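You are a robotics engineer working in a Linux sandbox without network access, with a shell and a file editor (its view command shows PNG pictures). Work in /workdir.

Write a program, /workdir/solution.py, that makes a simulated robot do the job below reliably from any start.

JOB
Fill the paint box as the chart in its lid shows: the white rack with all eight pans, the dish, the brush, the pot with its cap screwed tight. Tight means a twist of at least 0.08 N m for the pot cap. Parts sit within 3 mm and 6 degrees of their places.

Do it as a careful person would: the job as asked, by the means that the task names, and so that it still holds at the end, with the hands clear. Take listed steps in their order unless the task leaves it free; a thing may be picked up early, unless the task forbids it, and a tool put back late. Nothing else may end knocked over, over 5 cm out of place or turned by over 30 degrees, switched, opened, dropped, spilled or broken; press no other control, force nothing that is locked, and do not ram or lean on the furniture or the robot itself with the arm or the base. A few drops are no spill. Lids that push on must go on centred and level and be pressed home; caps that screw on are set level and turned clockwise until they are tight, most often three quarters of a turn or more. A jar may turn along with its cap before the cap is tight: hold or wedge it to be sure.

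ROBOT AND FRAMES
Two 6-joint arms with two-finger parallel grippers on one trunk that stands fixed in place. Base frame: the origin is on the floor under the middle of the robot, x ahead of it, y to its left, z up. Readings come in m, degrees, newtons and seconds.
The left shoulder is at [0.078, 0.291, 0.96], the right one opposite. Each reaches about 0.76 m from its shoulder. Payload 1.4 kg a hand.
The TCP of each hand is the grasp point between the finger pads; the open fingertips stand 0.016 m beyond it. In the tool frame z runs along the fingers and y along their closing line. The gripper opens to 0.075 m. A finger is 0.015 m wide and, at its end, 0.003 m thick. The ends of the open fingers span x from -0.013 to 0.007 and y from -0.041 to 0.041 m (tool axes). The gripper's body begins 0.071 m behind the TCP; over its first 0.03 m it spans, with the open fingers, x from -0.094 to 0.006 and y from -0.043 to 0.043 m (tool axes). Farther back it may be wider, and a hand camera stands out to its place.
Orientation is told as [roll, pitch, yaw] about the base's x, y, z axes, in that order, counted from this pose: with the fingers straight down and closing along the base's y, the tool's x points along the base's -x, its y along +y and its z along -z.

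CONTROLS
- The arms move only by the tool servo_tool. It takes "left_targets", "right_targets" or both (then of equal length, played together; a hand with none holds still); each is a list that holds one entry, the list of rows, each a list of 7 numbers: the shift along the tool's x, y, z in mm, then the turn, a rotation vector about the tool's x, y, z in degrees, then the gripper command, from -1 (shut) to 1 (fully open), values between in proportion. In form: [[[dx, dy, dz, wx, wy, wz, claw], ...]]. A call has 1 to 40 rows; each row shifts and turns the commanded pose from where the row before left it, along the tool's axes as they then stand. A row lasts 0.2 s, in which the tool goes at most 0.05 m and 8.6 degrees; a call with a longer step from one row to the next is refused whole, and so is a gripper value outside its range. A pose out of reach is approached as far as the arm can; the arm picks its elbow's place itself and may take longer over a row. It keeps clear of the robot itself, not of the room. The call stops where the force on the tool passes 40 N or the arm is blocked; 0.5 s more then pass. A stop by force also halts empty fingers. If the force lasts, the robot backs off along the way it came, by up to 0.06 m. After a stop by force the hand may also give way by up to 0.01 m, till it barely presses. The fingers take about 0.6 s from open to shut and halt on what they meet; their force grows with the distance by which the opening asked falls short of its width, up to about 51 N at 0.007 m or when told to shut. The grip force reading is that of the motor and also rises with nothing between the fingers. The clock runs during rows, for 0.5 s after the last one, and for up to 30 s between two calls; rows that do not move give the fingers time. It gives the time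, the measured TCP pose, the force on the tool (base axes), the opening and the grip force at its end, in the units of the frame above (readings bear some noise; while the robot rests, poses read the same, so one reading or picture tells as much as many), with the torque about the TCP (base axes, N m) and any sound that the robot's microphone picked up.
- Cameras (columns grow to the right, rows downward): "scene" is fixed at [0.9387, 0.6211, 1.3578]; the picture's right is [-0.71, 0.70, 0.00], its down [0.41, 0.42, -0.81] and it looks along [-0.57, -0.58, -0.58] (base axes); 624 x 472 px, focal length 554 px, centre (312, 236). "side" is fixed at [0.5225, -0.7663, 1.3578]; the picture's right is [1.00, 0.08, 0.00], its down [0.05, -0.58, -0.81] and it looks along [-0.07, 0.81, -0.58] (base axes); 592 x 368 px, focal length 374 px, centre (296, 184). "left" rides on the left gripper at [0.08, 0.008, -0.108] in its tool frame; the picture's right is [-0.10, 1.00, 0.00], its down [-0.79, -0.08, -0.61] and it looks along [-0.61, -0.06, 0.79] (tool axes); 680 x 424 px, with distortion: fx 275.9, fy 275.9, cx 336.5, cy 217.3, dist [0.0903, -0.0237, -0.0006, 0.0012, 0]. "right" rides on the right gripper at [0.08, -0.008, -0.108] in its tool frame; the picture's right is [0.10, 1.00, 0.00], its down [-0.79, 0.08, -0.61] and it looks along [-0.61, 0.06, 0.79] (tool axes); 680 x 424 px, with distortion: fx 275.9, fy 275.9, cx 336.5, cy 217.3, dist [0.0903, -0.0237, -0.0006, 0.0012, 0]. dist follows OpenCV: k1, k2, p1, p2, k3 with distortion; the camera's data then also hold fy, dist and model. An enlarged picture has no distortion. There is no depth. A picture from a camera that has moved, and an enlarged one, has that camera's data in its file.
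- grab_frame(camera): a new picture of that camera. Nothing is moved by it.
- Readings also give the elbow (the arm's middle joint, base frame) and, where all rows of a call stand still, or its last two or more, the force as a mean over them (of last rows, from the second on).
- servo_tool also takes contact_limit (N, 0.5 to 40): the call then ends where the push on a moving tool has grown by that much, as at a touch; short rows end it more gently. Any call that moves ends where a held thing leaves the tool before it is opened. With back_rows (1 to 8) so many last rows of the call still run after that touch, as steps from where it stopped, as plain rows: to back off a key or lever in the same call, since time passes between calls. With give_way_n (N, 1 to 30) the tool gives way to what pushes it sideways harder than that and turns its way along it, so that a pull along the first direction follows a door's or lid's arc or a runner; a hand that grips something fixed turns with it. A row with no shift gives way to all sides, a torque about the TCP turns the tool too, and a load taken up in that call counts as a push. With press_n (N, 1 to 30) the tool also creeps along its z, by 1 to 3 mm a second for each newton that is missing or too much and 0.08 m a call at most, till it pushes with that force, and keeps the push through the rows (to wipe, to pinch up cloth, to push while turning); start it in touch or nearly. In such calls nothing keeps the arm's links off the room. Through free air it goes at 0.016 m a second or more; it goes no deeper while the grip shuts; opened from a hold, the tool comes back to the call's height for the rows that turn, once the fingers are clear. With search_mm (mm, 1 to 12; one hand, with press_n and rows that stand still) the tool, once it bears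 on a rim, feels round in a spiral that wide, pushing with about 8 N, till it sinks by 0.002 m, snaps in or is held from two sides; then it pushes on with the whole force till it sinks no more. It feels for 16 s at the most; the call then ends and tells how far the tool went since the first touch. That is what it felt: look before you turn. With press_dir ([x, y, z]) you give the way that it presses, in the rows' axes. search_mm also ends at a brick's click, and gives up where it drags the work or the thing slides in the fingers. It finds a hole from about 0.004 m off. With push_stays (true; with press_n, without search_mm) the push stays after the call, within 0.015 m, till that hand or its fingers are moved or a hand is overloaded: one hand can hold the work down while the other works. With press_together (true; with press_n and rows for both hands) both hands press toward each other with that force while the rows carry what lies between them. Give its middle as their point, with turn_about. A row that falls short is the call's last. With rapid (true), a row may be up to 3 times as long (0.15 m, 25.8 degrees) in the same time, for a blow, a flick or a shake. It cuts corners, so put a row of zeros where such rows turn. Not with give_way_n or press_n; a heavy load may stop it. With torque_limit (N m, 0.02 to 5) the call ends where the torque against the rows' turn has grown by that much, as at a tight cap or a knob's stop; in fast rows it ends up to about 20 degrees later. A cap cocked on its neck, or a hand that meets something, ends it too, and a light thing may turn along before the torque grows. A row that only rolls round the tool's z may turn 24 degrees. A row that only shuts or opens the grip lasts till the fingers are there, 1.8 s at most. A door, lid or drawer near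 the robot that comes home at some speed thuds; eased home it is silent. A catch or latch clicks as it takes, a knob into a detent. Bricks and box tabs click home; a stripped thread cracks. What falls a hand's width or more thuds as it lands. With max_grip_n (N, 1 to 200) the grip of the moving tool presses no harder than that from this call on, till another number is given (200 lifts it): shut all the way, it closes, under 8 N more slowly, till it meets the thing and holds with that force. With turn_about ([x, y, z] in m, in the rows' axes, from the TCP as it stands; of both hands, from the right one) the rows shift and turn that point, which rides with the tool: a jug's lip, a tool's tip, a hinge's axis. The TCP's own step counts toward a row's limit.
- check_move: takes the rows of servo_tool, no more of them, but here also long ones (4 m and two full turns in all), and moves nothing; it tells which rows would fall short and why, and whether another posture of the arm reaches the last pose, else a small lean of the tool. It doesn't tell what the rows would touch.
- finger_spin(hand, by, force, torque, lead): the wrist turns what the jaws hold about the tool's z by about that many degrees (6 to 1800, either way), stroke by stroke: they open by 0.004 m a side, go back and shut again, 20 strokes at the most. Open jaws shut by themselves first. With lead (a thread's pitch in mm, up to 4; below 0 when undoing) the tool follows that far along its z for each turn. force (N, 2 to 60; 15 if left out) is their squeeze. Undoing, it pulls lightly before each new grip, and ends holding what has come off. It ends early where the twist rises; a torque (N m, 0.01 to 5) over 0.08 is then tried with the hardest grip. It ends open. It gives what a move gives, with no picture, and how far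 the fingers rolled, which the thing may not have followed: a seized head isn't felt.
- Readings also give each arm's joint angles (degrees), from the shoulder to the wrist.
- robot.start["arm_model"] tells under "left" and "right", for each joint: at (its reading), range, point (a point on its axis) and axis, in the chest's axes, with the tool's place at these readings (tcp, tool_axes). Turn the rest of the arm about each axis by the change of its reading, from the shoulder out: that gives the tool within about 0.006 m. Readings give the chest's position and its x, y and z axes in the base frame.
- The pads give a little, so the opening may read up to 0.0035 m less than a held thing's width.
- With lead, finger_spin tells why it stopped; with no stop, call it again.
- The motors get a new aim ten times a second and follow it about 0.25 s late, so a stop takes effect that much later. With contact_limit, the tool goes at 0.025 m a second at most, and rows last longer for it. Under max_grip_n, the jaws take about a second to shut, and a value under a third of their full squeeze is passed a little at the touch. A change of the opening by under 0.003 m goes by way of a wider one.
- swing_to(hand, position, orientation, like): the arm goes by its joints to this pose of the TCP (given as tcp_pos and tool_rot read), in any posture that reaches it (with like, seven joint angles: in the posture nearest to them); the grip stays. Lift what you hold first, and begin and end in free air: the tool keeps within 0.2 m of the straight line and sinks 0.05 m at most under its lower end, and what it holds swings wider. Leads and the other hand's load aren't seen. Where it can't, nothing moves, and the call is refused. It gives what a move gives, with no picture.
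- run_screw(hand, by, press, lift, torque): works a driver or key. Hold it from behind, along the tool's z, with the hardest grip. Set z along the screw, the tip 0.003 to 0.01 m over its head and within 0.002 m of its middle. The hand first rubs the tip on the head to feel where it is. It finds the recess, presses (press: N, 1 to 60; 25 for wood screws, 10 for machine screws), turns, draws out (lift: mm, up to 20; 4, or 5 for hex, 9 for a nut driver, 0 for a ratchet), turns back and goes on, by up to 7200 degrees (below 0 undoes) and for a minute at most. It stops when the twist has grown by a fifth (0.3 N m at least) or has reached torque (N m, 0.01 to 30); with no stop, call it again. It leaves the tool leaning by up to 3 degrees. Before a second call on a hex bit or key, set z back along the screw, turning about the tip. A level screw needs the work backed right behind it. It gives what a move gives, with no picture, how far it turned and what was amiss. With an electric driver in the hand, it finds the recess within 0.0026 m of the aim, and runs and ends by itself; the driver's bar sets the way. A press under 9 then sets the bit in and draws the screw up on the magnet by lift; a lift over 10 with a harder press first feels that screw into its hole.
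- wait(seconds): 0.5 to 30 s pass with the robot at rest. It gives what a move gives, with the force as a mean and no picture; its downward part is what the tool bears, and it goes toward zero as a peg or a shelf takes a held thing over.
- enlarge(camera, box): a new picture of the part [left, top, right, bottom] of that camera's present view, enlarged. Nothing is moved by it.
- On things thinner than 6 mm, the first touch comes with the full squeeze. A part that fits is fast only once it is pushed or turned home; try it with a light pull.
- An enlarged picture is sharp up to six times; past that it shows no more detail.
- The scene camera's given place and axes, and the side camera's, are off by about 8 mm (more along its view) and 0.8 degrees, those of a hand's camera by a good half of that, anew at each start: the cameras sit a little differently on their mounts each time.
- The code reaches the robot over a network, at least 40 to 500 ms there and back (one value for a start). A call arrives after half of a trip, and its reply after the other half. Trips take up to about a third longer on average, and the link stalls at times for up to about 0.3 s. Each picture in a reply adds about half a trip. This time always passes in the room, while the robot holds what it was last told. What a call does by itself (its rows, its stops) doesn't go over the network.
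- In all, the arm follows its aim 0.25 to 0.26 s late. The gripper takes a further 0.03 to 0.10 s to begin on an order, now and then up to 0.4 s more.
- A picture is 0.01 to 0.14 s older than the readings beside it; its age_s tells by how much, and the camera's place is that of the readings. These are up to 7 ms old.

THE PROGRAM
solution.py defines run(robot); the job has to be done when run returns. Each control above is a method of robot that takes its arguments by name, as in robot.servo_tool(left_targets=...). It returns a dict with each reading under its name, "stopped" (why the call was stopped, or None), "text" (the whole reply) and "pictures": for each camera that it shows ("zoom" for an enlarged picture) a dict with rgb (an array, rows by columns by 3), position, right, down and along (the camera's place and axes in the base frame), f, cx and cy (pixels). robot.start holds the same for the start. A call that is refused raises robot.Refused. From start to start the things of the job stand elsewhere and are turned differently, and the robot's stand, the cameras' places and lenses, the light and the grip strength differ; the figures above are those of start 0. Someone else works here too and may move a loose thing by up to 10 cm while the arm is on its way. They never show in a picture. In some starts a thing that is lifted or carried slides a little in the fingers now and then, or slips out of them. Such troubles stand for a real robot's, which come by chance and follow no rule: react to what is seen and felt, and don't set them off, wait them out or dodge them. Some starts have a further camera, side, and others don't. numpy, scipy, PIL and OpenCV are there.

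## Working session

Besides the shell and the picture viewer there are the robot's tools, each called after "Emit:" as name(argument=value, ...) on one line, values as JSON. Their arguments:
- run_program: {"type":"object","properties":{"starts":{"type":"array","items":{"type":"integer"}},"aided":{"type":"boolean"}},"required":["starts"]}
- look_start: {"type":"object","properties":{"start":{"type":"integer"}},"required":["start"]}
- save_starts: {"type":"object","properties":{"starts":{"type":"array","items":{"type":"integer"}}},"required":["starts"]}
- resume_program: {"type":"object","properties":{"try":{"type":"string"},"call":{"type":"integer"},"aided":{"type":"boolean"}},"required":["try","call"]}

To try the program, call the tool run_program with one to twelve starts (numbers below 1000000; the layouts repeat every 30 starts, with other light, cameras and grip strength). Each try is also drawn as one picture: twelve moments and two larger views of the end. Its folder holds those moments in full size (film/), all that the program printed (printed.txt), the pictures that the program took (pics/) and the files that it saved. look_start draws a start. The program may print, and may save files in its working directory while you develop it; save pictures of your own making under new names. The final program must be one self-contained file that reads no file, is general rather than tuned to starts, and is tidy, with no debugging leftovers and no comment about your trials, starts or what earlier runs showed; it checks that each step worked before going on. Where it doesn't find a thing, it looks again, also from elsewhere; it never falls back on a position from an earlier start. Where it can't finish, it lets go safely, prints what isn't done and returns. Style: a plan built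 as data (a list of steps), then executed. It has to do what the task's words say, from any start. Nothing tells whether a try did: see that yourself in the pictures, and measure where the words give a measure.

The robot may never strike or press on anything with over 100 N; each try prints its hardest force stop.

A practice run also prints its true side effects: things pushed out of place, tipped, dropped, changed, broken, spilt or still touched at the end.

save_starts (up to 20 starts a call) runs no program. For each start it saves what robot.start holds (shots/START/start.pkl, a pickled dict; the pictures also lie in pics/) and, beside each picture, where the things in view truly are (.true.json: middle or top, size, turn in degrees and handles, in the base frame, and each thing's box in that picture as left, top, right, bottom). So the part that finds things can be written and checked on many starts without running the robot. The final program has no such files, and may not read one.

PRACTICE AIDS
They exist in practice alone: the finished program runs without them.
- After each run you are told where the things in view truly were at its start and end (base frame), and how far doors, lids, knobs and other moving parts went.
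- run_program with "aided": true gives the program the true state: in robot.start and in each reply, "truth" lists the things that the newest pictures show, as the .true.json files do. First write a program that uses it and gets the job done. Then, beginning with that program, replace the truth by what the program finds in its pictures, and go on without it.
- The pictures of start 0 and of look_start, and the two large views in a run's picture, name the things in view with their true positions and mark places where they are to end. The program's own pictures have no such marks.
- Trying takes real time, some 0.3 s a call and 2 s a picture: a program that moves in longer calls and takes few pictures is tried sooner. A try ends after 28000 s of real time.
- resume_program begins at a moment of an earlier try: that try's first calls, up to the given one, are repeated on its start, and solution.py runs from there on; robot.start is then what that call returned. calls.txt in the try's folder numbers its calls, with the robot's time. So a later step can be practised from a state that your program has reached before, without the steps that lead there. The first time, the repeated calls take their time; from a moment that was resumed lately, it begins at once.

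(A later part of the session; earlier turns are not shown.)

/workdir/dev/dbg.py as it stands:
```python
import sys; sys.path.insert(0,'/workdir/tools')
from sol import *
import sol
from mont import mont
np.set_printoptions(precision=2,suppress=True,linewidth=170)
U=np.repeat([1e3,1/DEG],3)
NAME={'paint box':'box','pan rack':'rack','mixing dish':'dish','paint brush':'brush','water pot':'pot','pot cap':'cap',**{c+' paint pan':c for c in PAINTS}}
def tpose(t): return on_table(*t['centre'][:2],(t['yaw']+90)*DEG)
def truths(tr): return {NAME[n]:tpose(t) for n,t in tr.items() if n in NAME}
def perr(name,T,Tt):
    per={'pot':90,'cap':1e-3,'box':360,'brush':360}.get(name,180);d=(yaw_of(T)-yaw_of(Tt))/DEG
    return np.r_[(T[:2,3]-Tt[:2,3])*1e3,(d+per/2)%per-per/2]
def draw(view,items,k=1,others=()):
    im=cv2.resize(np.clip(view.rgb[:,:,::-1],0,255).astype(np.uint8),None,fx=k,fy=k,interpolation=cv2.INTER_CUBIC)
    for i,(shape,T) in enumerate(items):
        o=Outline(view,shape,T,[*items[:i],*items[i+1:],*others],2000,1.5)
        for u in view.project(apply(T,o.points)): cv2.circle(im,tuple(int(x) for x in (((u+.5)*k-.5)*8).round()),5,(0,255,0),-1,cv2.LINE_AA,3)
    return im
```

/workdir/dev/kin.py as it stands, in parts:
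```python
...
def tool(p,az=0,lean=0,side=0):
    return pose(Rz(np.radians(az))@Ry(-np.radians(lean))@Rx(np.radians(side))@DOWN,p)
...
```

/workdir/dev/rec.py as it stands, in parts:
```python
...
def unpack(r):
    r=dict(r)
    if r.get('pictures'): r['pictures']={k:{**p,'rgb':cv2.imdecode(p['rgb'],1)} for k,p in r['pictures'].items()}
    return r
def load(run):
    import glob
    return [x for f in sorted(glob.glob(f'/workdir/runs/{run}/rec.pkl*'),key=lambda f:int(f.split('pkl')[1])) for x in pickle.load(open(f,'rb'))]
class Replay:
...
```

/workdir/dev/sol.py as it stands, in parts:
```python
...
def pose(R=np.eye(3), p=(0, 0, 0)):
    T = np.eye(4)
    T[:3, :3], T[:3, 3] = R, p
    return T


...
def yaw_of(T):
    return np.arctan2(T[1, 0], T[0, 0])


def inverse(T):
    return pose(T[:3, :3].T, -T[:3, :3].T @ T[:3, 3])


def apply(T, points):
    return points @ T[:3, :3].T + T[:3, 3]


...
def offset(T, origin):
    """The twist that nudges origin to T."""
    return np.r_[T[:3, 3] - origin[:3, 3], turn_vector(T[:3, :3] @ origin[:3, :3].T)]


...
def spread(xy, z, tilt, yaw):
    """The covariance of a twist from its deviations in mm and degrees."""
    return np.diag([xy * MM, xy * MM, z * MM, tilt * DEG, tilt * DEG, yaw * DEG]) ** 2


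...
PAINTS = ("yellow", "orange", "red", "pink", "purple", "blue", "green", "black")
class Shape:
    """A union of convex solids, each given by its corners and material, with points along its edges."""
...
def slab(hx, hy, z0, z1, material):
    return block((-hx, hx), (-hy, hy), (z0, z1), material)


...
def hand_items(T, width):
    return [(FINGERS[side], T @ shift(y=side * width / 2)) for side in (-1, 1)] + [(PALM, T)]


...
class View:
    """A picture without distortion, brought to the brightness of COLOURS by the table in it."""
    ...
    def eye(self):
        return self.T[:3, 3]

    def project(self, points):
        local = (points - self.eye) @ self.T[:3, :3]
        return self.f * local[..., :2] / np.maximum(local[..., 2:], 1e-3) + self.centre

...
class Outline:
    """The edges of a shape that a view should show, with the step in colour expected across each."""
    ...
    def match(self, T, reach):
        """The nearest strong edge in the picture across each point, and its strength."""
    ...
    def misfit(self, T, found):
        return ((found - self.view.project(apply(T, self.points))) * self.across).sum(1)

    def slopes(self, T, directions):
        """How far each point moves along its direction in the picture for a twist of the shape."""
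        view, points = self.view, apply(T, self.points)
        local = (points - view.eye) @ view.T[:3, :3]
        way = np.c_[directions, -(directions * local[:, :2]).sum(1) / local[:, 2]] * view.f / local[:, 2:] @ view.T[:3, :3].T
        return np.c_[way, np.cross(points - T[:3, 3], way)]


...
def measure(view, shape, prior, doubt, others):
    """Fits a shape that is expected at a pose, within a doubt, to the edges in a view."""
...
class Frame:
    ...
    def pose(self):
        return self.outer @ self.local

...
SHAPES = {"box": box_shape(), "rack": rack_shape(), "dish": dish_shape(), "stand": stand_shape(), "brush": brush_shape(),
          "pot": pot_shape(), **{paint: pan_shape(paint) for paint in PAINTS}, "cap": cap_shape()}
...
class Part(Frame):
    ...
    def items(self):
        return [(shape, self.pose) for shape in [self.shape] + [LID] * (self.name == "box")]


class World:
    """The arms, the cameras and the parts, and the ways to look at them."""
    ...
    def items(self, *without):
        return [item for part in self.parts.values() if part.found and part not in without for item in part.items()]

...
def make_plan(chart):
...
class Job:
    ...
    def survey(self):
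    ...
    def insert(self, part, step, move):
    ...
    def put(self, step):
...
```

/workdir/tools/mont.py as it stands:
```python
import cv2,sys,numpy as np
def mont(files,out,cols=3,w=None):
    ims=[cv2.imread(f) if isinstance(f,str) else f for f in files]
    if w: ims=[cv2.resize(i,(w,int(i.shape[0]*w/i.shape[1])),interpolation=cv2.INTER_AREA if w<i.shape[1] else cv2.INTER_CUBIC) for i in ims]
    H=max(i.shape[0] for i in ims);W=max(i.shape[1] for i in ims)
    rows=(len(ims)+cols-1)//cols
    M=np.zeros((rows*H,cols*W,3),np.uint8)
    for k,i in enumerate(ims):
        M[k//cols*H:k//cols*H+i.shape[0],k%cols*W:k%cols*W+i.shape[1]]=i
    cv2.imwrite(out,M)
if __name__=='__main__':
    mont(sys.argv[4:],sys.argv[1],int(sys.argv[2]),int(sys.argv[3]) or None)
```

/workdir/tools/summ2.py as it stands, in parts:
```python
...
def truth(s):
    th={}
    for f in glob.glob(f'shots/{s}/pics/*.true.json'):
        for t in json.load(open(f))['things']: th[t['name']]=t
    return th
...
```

View /workdir/view/a.png

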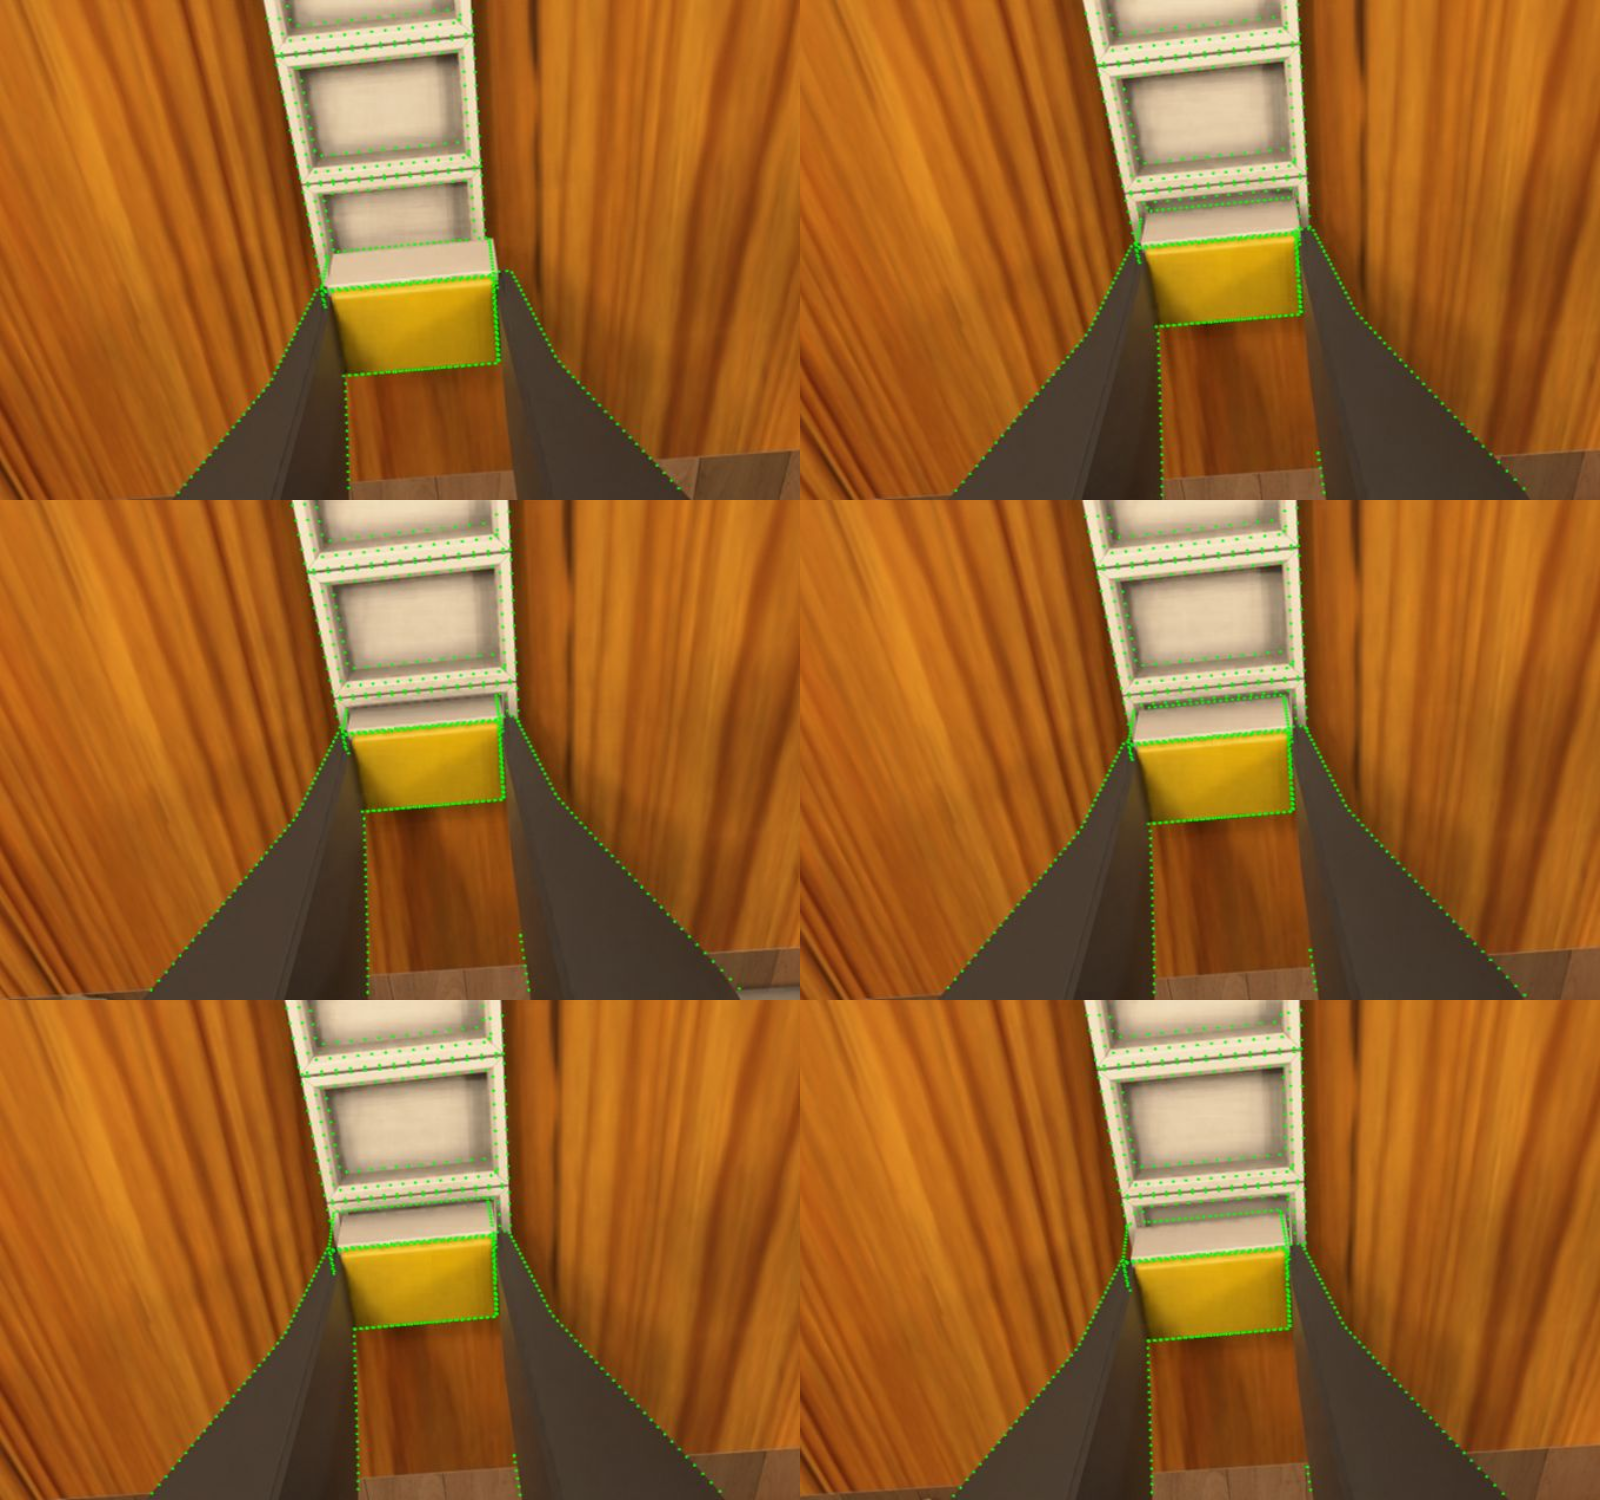

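```bash
cd /workdir; cat > tools/t1.py <<'E'
import sys; sys.path.insert(0,'/workdir/dev')
from dbg import *
from rec import load
log=load(sys.argv[1])
print([t for t in log[22][2].get('truth',[])][:3])
tr={}
for i,(n,k,r) in enumerate(log):
    for t in r.get('truth',[]): tr[t['name']]=t
    if n=='enlarge' and i>20:
        names=[t['name'] for t in r['truth']]
        if 'pan rack' in names:
            R=tr['pan rack'];TR=tpose(R)
            out=[]
            for nm in names:
                if 'paint pan' in nm:
                    p=apply(inverse(TR),np.array(tr[nm]['centre']))*1e3
                    if abs(p[0])<10: out.append((nm[:3],p.round(1).tolist(),round(tr[nm]['yaw']-R['yaw'],1)))
            print(i,R['centre'],R['yaw'],out)
E
python tools/t1.py 012_start8; python tools/t1.py 012_start4 | tail -n +2
```

```text
[{'name': 'paint box', 'centre': [0.535, -0.05, 0.773], 'size': [0.25, 0.136, 0.026], 'yaw': -82.0, 'tilt': 0, 'foot_top_z': [0.76, 0.786]}, {'name': 'pan rack', 'centre': [0.511, 0.367, 0.774], 'size': [0.222, 0.036, 0.028], 'yaw': 90.0, 'tilt': 0, 'foot_top_z': [0.76, 0.788]}, {'name': 'yellow paint pan', 'centre': [0.507, 0.466, 0.795], 'size': [0.019, 0.03, 0.016], 'yaw': 90.0, 'tilt': 3, 'foot_top_z': [0.787, 0.803]}]
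22 [0.511, 0.367, 0.774] 90.0 [('yel', [4.0, -99.0, 35.0], 0.0), ('pin', [6.0, 171.0, 8.0], 15.0)]
24 [0.511, 0.367, 0.774] 90.0 [('yel', [1.0, -99.0, 17.0], 0.0), ('pin', [6.0, 171.0, 8.0], 15.0)]
28 [0.51, 0.368, 0.774] 90.0 [('yel', [-1.0, -97.0, 12.0], 0.0), ('pin', [5.0, 172.0, 8.0], 15.0)]
30 [0.51, 0.368, 0.774] 90.0 [('yel', [-1.0, -98.0, 17.0], 0.0), ('pin', [5.0, 172.0, 8.0], 15.0)]
36 [0.51, 0.37, 0.774] 90.0 [('yel', [0.0, -97.0, 16.0], 1.0), ('pin', [5.0, 174.0, 8.0], 15.0)]
45 [0.511, 0.371, 0.774] 91.0 [('yel', [-1.7, -100.0, 18.0], 0.0), ('pin', [9.1, 174.9, 8.0], 14.0)]
57 [0.511, 0.371, 0.774] 90.0 [('yel', [1.0, -100.0, 17.0], 1.0), ('pin', [6.0, 175.0, 8.0], 15.0)]
59 [0.511, 0.371, 0.774] 90.0 [('yel', [0.0, -100.0, 17.0], 2.0), ('pin', [6.0, 175.0, 8.0], 15.0)]
68 [0.511, 0.372, 0.774] 90.0 [('yel', [1.0, -100.0, 18.0], 1.0), ('pin', [6.0, 176.0, 8.0], 15.0)]
77 [0.511, 0.372, 0.774] 90.0 [('yel', [0.0, -100.0, 17.0], 1.0), ('pin', [6.0, 176.0, 8.0], 15.0)]
89 [0.512, 0.373, 0.774] 90.0 [('yel', [0.0, -99.0, 17.0], 2.0), ('pin', [7.0, 177.0, 8.0], 15.0)]
91 [0.512, 0.373, 0.774] 90.0 [('yel', [-1.0, -101.0, 17.0], 1.0), ('pin', [7.0, 177.0, 8.0], 15.0)]
100 [0.512, 0.373, 0.774] 90.0 [('yel', [-1.0, -101.0, 17.0], 1.0), ('pin', [7.0, 177.0, 8.0], 15.0)]
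109 [0.513, 0.373, 0.774] 90.0 [('yel', [0.0, -101.0, 17.0], 1.0), ('pin', [8.0, 177.0, 8.0], 15.0)]
121 [0.513, 0.373, 0.774] 89.0 [('yel', [0.7, -100.0, 17.0], 2.0), ('pin', [4.9, 177.1, 8.0], 16.0)]
24 [0.49, 0.301, 0.774] -89.0 []
31 [0.49, 0.301, 0.774] -89.0 [('yel', [-1.3, 96.0, 36.0], 180.0)]
33 [0.49, 0.301, 0.774] -89.0 [('yel', [1.7, 97.0, 17.0], 180.0)]
41 [0.49, 0.301, 0.774] -89.0 [('yel', [0.7, 98.0, 18.0], 180.0)]
45 [0.489, 0.301, 0.774] -89.0 [('yel', [0.7, 97.0, 12.0], 180.0)]
52 [0.489, 0.301, 0.774] -89.0 [('yel', [0.7, 97.0, 12.0], 180.0)]
59 [0.489, 0.301, 0.774] -89.0 [('yel', [0.7, 97.0, 12.0], 180.0), ('ora', [-0.7, 73.0, 38.0], 181.0)]
61 [0.489, 0.301, 0.774] -89.0 [('yel', [0.7, 97.0, 12.0], 180.0), ('ora', [0.2, 70.0, 19.0], 181.0)]
65 [0.489, 0.301, 0.774] -89.0 [('yel', [0.7, 97.0, 12.0], 180.0), ('ora', [-0.8, 71.0, 20.0], 180.0)]
69 [0.488, 0.3, 0.774] -89.0 [('yel', [-0.3, 97.0, 12.0], 180.0), ('ora', [0.3, 72.0, 12.0], 180.0)]
77 [0.488, 0.3, 0.774] -89.0 [('yel', [-0.3, 97.0, 12.0], 180.0), ('ora', [0.3, 72.0, 12.0], 180.0)]
86 [0.488, 0.3, 0.774] -89.0 [('yel', [-0.3, 97.0, 12.0], 180.0), ('ora', [0.3, 72.0, 12.0], 180.0), ('red', [-2.2, 46.0, 38.0], 181.0)]
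88 [0.488, 0.3, 0.774] -89.0 [('yel', [-0.3, 97.0, 12.0], 180.0), ('ora', [0.3, 72.0, 12.0], 180.0), ('red', [-0.2, 47.0, 22.0], 180.0)]
90 [0.488, 0.3, 0.774] -89.0 [('yel', [-0.3, 97.0, 12.0], 180.0), ('ora', [0.3, 72.0, 12.0], 180.0), ('red', [-1.2, 47.0, 21.0], 180.0)]
94 [0.488, 0.3, 0.774] -89.0 [('yel', [-0.3, 97.0, 12.0], 180.0), ('ora', [0.3, 72.0, 12.0], 180.0), ('red', [-2.2, 47.0, 18.0], 180.0)]
96 [0.488, 0.3, 0.774] -89.0 [('yel', [-0.3, 97.0, 12.0], 180.0), ('ora', [0.3, 72.0, 12.0], 180.0), ('red', [-1.2, 46.0, 21.0], 181.0)]
100 [0.488, 0.3, 0.774] -89.0 [('yel', [-0.3, 97.0, 12.0], 180.0), ('ora', [0.3, 72.0, 12.0], 180.0), ('red', [-0.2, 46.0, 14.0], 181.0)]
102 [0.488, 0.3, 0.774] -88.0 [('yel', [0.4, 97.0, 12.0], 180.0), ('ora', [0.5, 72.0, 12.0], 180.0), ('red', [-3.4, 46.1, 19.0], 180.0)]
105 [0.488, 0.3, 0.774] -88.0 [('yel', [0.4, 97.0, 12.0], 180.0), ('ora', [0.5, 72.0, 12.0], 180.0), ('red', [-1.4, 47.1, 22.0], 180.0)]
109 [0.487, 0.3, 0.774] -88.0 [('yel', [1.4, 97.0, 12.0], 180.0), ('ora', [1.5, 72.0, 12.0], 180.0), ('red', [-2.4, 47.1, 17.0], 180.0)]
111 [0.487, 0.3, 0.774] -88.0 [('yel', [1.4, 97.0, 12.0], 180.0), ('ora', [1.5, 72.0, 12.0], 180.0), ('red', [-1.4, 47.1, 21.0], 180.0)]
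115 [0.487, 0.3, 0.774] -88.0 [('yel', [1.4, 97.0, 12.0], 180.0), ('ora', [1.5, 72.0, 12.0], 180.0), ('red', [-0.4, 47.0, 22.0], 180.0)]
122 [0.487, 0.3, 0.774] -88.0 [('yel', [1.4, 97.0, 12.0], 180.0), ('ora', [1.5, 72.0, 12.0], 180.0), ('red', [-1.4, 47.1, 22.0], 180.0)]
126 [0.487, 0.3, 0.774] -88.0 [('yel', [1.4, 97.0, 12.0], 180.0), ('ora', [1.5, 72.0, 12.0], 180.0), ('red', [-2.4, 47.1, 17.0], 180.0)]
```

```bash
cd /workdir; cat > tools/t2.py <<'E'
import sys,pickle; sys.path.insert(0,'/workdir/dev')
from dbg import *
from rec import *
# replay the job, and at each sight keep the view and the estimates
out=[]
for run in sys.argv[1:]:
    robot=Replay(run);job=Job(robot);last={}
    ov=World.view
    def view(s,*a,**k):
        v=ov(s,*a,**k);last['v']=v;return v
    World.view=view
    os_=Job.sight
    def sight(s,arm,part,home,seat):
        r=os_(s,arm,part,home,seat);v=last['v'];v.T=v.camera.pose
        inv={b:a for a,b in NAME.items()}
        out.append(dict(run=run,i=robot.i,name=part.name,seat=seat,Tc=v.T.copy(),Tp=part.pose.copy(),Th=home.pose.copy(),Tt=arm.tool.pose.copy(),w=arm.width,
          others=[(p.name,p.pose.copy()) for p in s.parts.values() if p.found and p is not part and p is not home],tp=dict(robot.truth[inv[part.name]]),th=dict(robot.truth[inv[home.name]]),exp=v.exposure))
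        return r
    Job.sight=sight
    try:
        job.survey()
        for step in make_plan(PAINTS)[:4]: job.put(step)
    except Exception as e: print(repr(e))
    World.view=ov;Job.sight=os_
pickle.dump(out,open('dev/sights.pkl','wb'));print(len(out))
E
python tools/t2.py 012_start8 012_start4
cat > tools/t3.py <<'E'
import sys,pickle; sys.path.insert(0,'/workdir/dev')
from dbg import *
from rec import *
S=pickle.load(open('dev/sights.pkl','rb'));logs={}
class C: pass
for s in S:
    log=logs.setdefault(s['run'],None) or load(s['run']);logs[s['run']]=log
    pic=list(unpack(log[s['i']][2])['pictures'].values())[0];c=C();c.pose=s['Tc']
    v=View(pic,c,s['exp']);oth=[(SHAPES[n],T) for n,T in s['others']]+hand_items(s['Tt'],s['w'])
    Tp,Th=s['Tp'],s['Th']
    for _ in range(2):
        fp=measure(v,SHAPES[s['name']],Tp,spread(3,3,1,1),oth+[(SHAPES['rack'],Th)]);Tp=fp.pose
        fh=measure(v,SHAPES['rack'],Th,spread(3,3,.5,1),oth+[(SHAPES[s['name']],Tp)]);Th=fh.pose
    true=apply(inverse(tpose(s['th'])),np.array(s['tp']['centre']))*1e3
    if abs(yaw_of(tpose(s['th'])@inverse(Th)))>1.5: true[:2]*=-1
    ray=Th[:3,:3].T@(Tp[:3,3]-v.eye);ray/=np.linalg.norm(ray)
    mid=np.array([0,0,.008])
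    e=[apply(inverse(b)@a,mid)*1e3-true for a,b in ((s['Tp'],s['Th']),(Tp,Th))]
    d=lambda a,b:(a[:3,3]-b[:3,3])@(Th[:3,:3]@ray)*1e3
    print(s['run'][-1],s['i'],s['name'][:3],'filter',e[0].round(1),'%.1f'%(e[0]@ray),'raw',e[1].round(1),'%.1f'%(e[1]@ray),'pan along %.1f'%d(Tp,s['Tp']),'rack %.1f'%d(Th@s['seat'],s['Th']@s['seat']),'q %.2f %.2f'%(fp.quality,fh.quality))
E
python tools/t3.py
```

```text
Trouble('the yellow does not go in')
Trouble('the red does not go in')
36
8 22 yel filter [ 0.8 -1.2  2.1] -2.3 raw [ 1.  -1.2  1.9] -2.2 pan along 0.3 rack -0.0 q 0.58 0.76
8 24 yel filter [ 1.1 -2.2  1.7] -2.5 raw [ 1.1 -1.8  1.1] -1.8 pan along 0.7 rack 0.0 q 0.68 0.75
8 28 yel filter [-0.  -1.2  1.3] -1.8 raw [-0.1 -0.8  0.9] -1.2 pan along 1.0 rack 0.3 q 0.72 0.74
8 30 yel filter [ 0.1 -2.1  1.3] -2.2 raw [ 0.  -1.5  0.4] -1.1 pan along 1.1 rack 0.0 q 0.67 0.76
8 36 yel filter [ 1.2 -3.3  4.6] -5.5 raw [ 1.3 -3.7  5.1] -6.2 pan along -0.3 rack 0.3 q 0.70 0.75
8 45 yel filter [ 0.1 -3.5  4. ] -5.3 raw [ 0.1 -3.5  4. ] -5.3 pan along 0.3 rack 0.3 q 0.62 0.75
8 57 yel filter [ 2.4 -3.7  4.8] -5.9 raw [ 2.3 -3.2  4.2] -5.1 pan along 0.9 rack -0.0 q 0.62 0.74
8 59 yel filter [ 1.9 -3.1  4.4] -5.3 raw [ 1.9 -2.9  4. ] -4.8 pan along 1.0 rack 0.5 q 0.63 0.75
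8 68 yel filter [ 1.6 -3.1  3.4] -4.5 raw [ 1.4 -2.9  3.3] -4.3 pan along 0.6 rack 0.3 q 0.63 0.75
8 77 yel filter [ 0.8 -3.2  4.5] -5.5 raw [ 0.6 -2.3  3.4] -4.1 pan along 1.7 rack 0.2 q 0.66 0.74
8 89 yel filter [ 0.2 -3.1  4.5] -5.5 raw [ 0.1 -3.4  5. ] -6.0 pan along -0.3 rack 0.2 q 0.63 0.75
8 91 yel filter [ 0.8 -3.   4.7] -5.5 raw [ 0.8 -2.5  4.1] -4.8 pan along 0.8 rack -0.1 q 0.60 0.75
8 100 yel filter [ 0.7 -3.3  5.1] -6.0 raw [ 0.6 -3.   4.3] -5.2 pan along 0.9 rack -0.0 q 0.62 0.75
8 109 yel filter [ 0.6 -3.   3.1] -4.2 raw [ 0.5 -2.7  2.8] -3.8 pan along 0.7 rack 0.3 q 0.66 0.74
8 121 yel filter [ 1.9 -2.3  2.7] -3.5 raw [ 1.7 -1.   1.1] -1.4 pan along 2.2 rack 0.0 q 0.67 0.75
4 31 yel filter [-1.3 -0.5  0.4] -1.2 raw [-0.2 -0.9 -1.1] 0.8 pan along 1.8 rack -0.2 q 0.51 0.75
4 33 yel filter [-1.1 -0.4  0.4] -1.0 raw [ 2.2 -0.8 -3.1] 3.8 pan along 4.7 rack -0.4 q 0.46 0.75
4 41 yel filter [-0.6 -1.3 -0. ] -0.3 raw [ 2.3 -1.5 -3.1] 3.9 pan along 4.1 rack -0.3 q 0.45 0.75
4 45 yel filter [-0.8 -0.8 -0. ] -0.4 raw [ 1.2 -0.9 -2. ] 2.4 pan along 2.7 rack -0.2 q 0.46 0.76
4 59 ora filter [ 0.1  0.4 -1.6] 1.6 raw [ 0.   0.5 -1.8] 1.8 pan along 0.3 rack -0.0 q 0.70 0.75
4 61 ora filter [ 0.1  0.7 -1.6] 1.7 raw [ 0.4 -2.4  2.5] -3.4 pan along -5.4 rack 0.0 q 0.68 0.73
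4 65 ora filter [ 0.4  0.3 -1.7] 1.6 raw [ 0.3  0.3 -1.7] 1.6 pan along -0.0 rack -0.0 q 0.69 0.72
4 69 ora filter [ 0.5  0.3 -1.3] 1.3 raw [ 0.5  0.4 -1.4] 1.4 pan along 0.1 rack -0.0 q 0.75 0.70
4 86 red filter [ 0.9 -0.6 -2.4] 2.5 raw [ 0.3 -0.7 -1.6] 1.5 pan along -1.3 rack -0.4 q 0.63 0.67
4 88 red filter [ 1.5 -1.3 -3. ] 3.4 raw [ 1.4 -1.3 -2.7] 3.1 pan along -0.4 rack -0.1 q 0.73 0.69
4 90 red filter [ 1.4 -1.1 -2.4] 2.8 raw [ 1.7 -1.1 -2.6] 3.1 pan along 0.5 rack 0.1 q 0.73 0.69
4 94 red filter [ 1.8 -1.3 -3.2] 3.7 raw [ 3.3 -1.3 -5.1] 6.1 pan along 2.6 rack 0.0 q 0.71 0.67
4 96 red filter [ 1.6 -0.3 -2.7] 3.2 raw [ 1.6 -0.4 -2.7] 3.1 pan along -0.1 rack -0.1 q 0.72 0.68
4 100 red filter [ 2.2 -0.6 -2.8] 3.6 raw [ 3.5 -0.4 -4.4] 5.6 pan along 2.4 rack 0.3 q 0.75 0.68
4 102 red filter [ 1.7 -0.9 -2.6] 3.2 raw [ 1.9 -1.1 -2.8] 3.4 pan along -0.1 rack -0.4 q 0.72 0.68
4 105 red filter [ 1.6 -1.2 -2.8] 3.3 raw [ 1.6 -1.1 -2.6] 3.1 pan along 0.1 rack 0.2 q 0.74 0.66
4 109 red filter [ 1.4 -1.4 -3. ] 3.4 raw [ 2.6 -1.4 -4.6] 5.4 pan along 2.1 rack 0.0 q 0.75 0.65
4 111 red filter [ 1.5 -0.9 -3.2] 3.5 raw [ 2.6 -0.9 -4.9] 5.6 pan along 2.0 rack -0.1 q 0.74 0.67
4 115 red filter [ 1.4 -1.1 -2.5] 2.9 raw [ 1.2 -1.2 -2.3] 2.7 pan along -0.3 rack -0.1 q 0.73 0.68
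4 122 red filter [ 1.2 -1.1 -3.2] 3.4 raw [ 2.4 -1.4 -4.9] 5.4 pan along 1.6 rack -0.5 q 0.73 0.67
4 126 red filter [ 1.8 -1.6 -3.4] 3.9 raw [ 2.9 -1.6 -5.1] 5.9 pan along 1.7 rack -0.4 q 0.75 0.65
```

```bash
cd /workdir; cat > tools/t4.py <<'E'
import sys,pickle; sys.path.insert(0,'/workdir/dev')
from dbg import *
from rec import *
S=pickle.load(open('dev/sights.pkl','rb'));logs={}
class C: pass
ims=[]
for s in S:
    if (s['run'][-1],s['i']) not in [('8',22),('8',45),('4',33),('4',61),('4',86),('4',94)]: continue
    log=logs.setdefault(s['run'],None) or load(s['run']);logs[s['run']]=log
    pic=list(unpack(log[s['i']][2])['pictures'].values())[0];c=C();c.pose=s['Tc']
    v=View(pic,c,s['exp']);oth=[(SHAPES[n],T) for n,T in s['others']]+hand_items(s['Tt'],s['w'])+[(SHAPES['rack'],s['Th'])]
    u=v.project(apply(s['Tp'],np.array([0,0,.008]))).astype(int);k=3
    a=draw(v,[],k);b=draw(v,[(SHAPES[s['name']],s['Tp'])],k,oth)
    sl=(slice(max(0,(u[1]-70)*k),(u[1]+70)*k),slice((u[0]-85)*k,(u[0]+85)*k))
    ims+=[a[sl],b[sl]];print(v.f,np.linalg.norm(s['Tp'][:3,3]-v.eye))
mont(ims,'view/a.png',4)
E
python tools/t4.py
```

```text
692.5 0.15683668146734878
643.0 0.15362325371548985
560.2 0.14893608572356182
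618.9 0.15095898477488215
615.3 0.1472284971917758
553.7 0.14713426927665857
```

View /workdir/view/a.png

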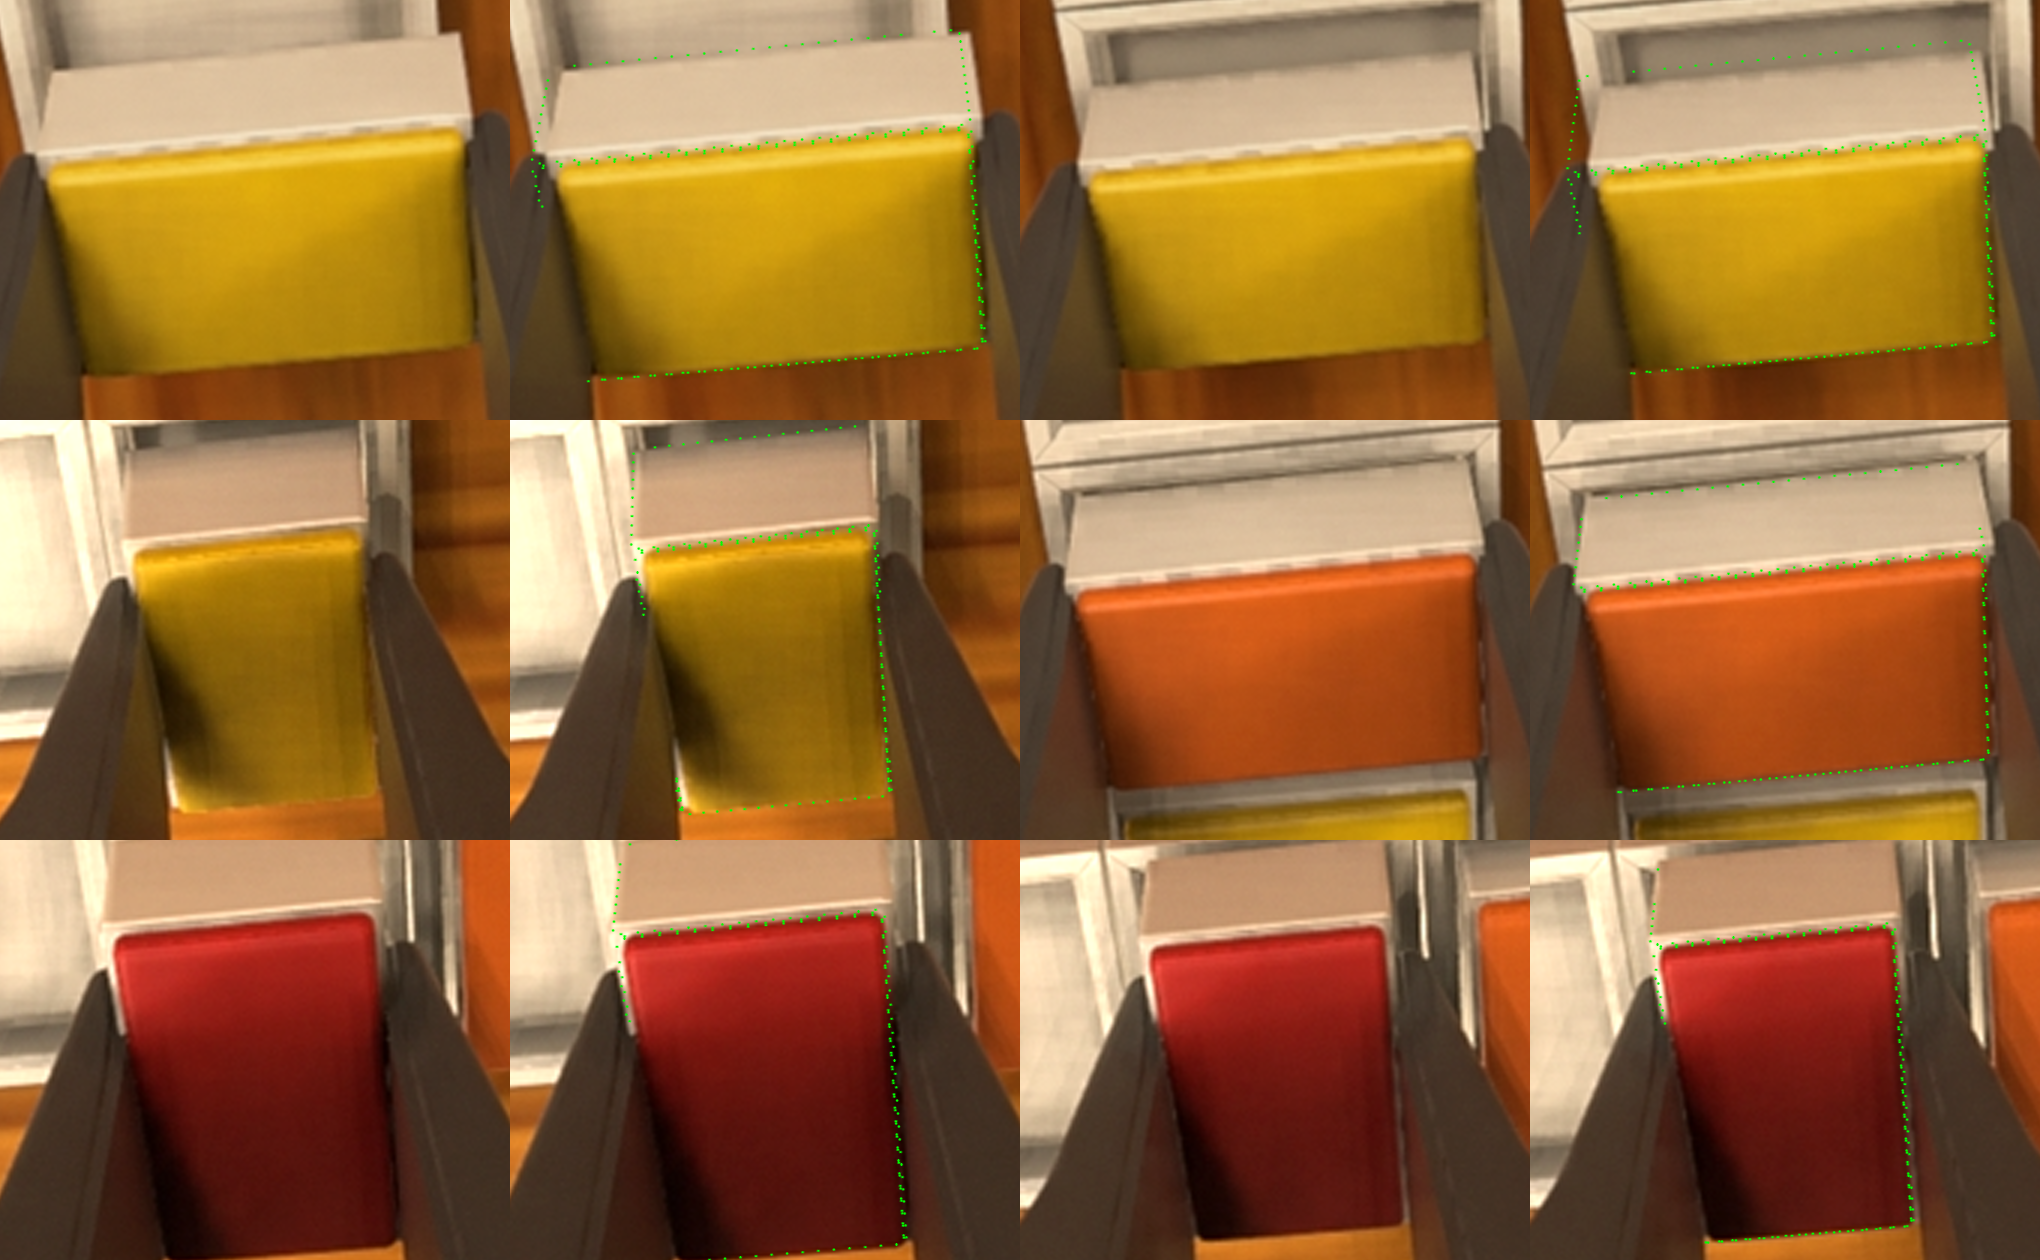

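```bash
cd /workdir; cat > tools/t5.py <<'E'
import sys,pickle; sys.path.insert(0,'/workdir/dev')
from dbg import *
from rec import *
S=pickle.load(open('dev/sights.pkl','rb'));logs={}
class C: pass
def mk(p,paint):
    hx,hy,z0,h1,px,py,h2,b=p
    cake=[(sx*(px-i),sy*(py-i),z) for sx in(-1,1) for sy in(-1,1) for i,z in((0,h1),(0,h2-b),(b,h2))]
    return Shape(slab(hx,hy,z0,h1,'white')+[(cake,paint)],1.2)
p=np.array([15,9.5,0.0,14,14.2,8.7,16,.7])
V=[]
for s in S:
    log=logs.setdefault(s['run'],None) or load(s['run']);logs[s['run']]=log
    pic=list(unpack(log[s['i']][2])['pictures'].values())[0];c=C();c.pose=s['Tc']
    v=View(pic,c,s['exp']);oth=[(SHAPES[n],T) for n,T in s['others']]+hand_items(s['Tt'],s['w'])+[(SHAPES['rack'],s['Th'])]
    true=apply(inverse(tpose(s['th'])),np.array(s['tp']['centre']))*1e3
    if abs(yaw_of(tpose(s['th'])@inverse(s['Th'])))>1.5: true[:2]*=-1
    T=s['Tp'].copy();T[:3,3]+=apply(s['Th'],true*1e-3)-apply(T,np.array([0,0,.008]))
    V.append((s,v,oth,T,true))
def fit(sh,v,T,oth):
    ray=T[:3,3]-v.eye;ray/=np.linalg.norm(ray)
    return measure(v,sh,T,spread(1.5,1.5,1,1),oth)
for it in range(4):
    sh={n:mk(p,n) for n in('yellow','orange','red')};A=np.zeros((7,7));B=np.zeros(7);E=[]
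    for s,v,oth,T,true in V:
        f=fit(sh[s['name']],v,T,oth);o=Outline(v,sh[s['name']],f.pose,oth,2000,1.5);found,st=o.match(f.pose,3)
        r=o.misfit(f.pose,found);J=o.slopes(f.pose,o.across);P=o.points*1e3;e=.02
        body=(np.abs(P[:,0])>p[0]-e)|(np.abs(P[:,1])>p[1]-e);cake=~body
        W=J[:,:3]@f.pose[:3,:3]*1e-3
        ex=np.abs(P[:,0])>np.where(body,p[0],p[4]-p[7])-e;ey=np.abs(P[:,1])>np.where(body,p[1],p[5]-p[7])-e
        D=np.c_[W[:,0]*np.sign(P[:,0])*ex*body,W[:,1]*np.sign(P[:,1])*ey*body,W[:,2]*(P[:,2]<p[2]+e),W[:,2]*(np.abs(P[:,2]-p[3])<e),W[:,0]*np.sign(P[:,0])*ex*cake,W[:,1]*np.sign(P[:,1])*ey*cake,W[:,2]*(P[:,2]>p[3]+e)]
        w=o.weight*st/(1+(r/1.2)**2)**2;w*=2*40/w.sum()
        K=np.c_[J,D];N=K.T@(K*w[:,None]);g=K.T@(w*r)
        pr=np.linalg.inv(spread(.5,.5,1,1));N[:6,:6]+=pr;g[:6]-=pr@offset(f.pose,T)
        X=np.linalg.solve(N[:6,:6],np.c_[N[:6,6:],g[:6]]);A+=N[6:,6:]-N[6:,:6]@X[:,:7];B+=g[6:]-N[6:,:6]@X[:,7]
        ray=s['Th'][:3,:3].T@(T[:3,3]-v.eye);ray/=np.linalg.norm(ray);e=apply(inverse(s['Th'])@f.pose,np.array([0,0,.008]))*1e3-true
        E.append(np.r_[e,e@ray,f.quality])
    E=np.array(E);print(p.round(2),'err',E.mean(0),E.std(0))
    p[:7]+=np.linalg.solve(A+np.eye(7)*30,B)
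print(np.c_[[s['i'] for s,*_ in V],E])
ims=[]
for s,v,oth,T,true in V:
    if (s['run'][-1],s['i']) not in [('8',22),('8',45),('4',33),('4',61),('4',86),('4',94)]: continue
    T=fit(sh[s['name']],v,T,oth).pose
    u=v.project(apply(T,np.array([0,0,.008]))).astype(int);k=3
    b=draw(v,[(sh[s['name']],T)],k,oth)
    ims+=[b[max(0,(u[1]-90)*k):(u[1]+70)*k,(u[0]-85)*k:(u[0]+85)*k]]
mont(ims,'view/a.png',3)
E
python tools/t5.py
```

```text
[15.   9.5  0.  14.  14.2  8.7 16.   0.7] err [-0.29 -1.15  0.49 -1.02  0.58] [0.47 0.89 1.39 1.61 0.07]
[15.19  9.67 -0.31 13.39 14.16  8.75 15.77  0.7 ] err [ 0.04 -0.71 -0.21 -0.02  0.63] [0.45 0.65 1.15 1.33 0.06]
[15.22  9.77 -0.49 13.06 14.09  8.76 15.54  0.7 ] err [ 0.07 -0.68 -0.06 -0.11  0.64] [0.49 0.62 1.18 1.37 0.06]
[15.26  9.84 -0.5  12.84 14.09  8.76 15.35  0.7 ] err [ 0.15 -0.57 -0.09  0.02  0.65] [0.51 0.64 1.16 1.36 0.07]
[[ 22.     0.24   0.62  -0.15   0.47   0.69]
 [ 24.     0.16  -1.37   0.84  -1.42   0.65]
 [ 28.    -0.74   0.2   -0.34   0.35   0.71]
 [ 30.    -0.57  -2.06   1.44  -2.33   0.71]
 [ 36.     0.42  -0.57   1.1   -1.22   0.7 ]
 [ 45.    -0.68  -0.44   0.19  -0.42   0.64]
 [ 57.     1.17  -1.66   2.36  -2.84   0.57]
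 [ 59.     0.84   0.2    0.41  -0.21   0.67]
 [ 68.     0.42  -1.07   1.14  -1.53   0.6 ]
 [ 77.    -0.05  -0.63   1.46  -1.56   0.62]
 [ 89.    -0.68  -0.56   1.54  -1.61   0.62]
 [ 91.    -0.12   0.15   0.94  -0.71   0.64]
 [100.    -0.78  -1.92   3.11  -3.68   0.55]
 [109.    -0.32  -1.39   1.21  -1.78   0.64]
 [121.     0.99  -0.76   0.95  -1.17   0.65]
 [ 31.     0.76  -0.52  -1.52   1.67   0.51]
 [ 33.     0.15  -0.24  -0.7    0.64   0.5 ]
 [ 41.     0.27  -0.94  -0.71   0.74   0.49]
 [ 45.    -0.14  -0.32  -0.47   0.29   0.54]
 [ 59.    -0.49   0.38  -1.33   1.31   0.66]
 [ 61.    -0.43   0.69  -1.24   1.41   0.62]
 [ 65.    -0.15  -0.19  -0.71   0.5    0.55]
 [ 69.    -0.07   0.01  -0.69   0.59   0.67]
 [ 86.     0.12  -0.21  -0.77   0.72   0.67]
 [ 88.     0.42  -0.85  -1.15   1.22   0.69]
 [ 90.     0.29  -0.68  -0.47   0.58   0.69]
 [ 94.     0.56  -0.83  -1.29   1.42   0.71]
 [ 96.     0.59   0.09  -0.96   1.12   0.69]
 [100.     1.03  -0.26  -0.89   1.3    0.71]
 [102.     0.73  -0.46  -0.83   1.11   0.71]
 [105.     0.45  -0.8   -0.99   1.1    0.7 ]
 [109.     0.22  -1.    -0.98   0.99   0.71]
 [111.     0.11  -0.49  -1.06   0.98   0.72]
 [115.     0.26  -0.76  -0.67   0.73   0.69]
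 [122.    -0.14  -0.73  -0.99   0.8    0.69]
 [126.     0.41  -1.19  -1.16   1.23   0.71]]
```

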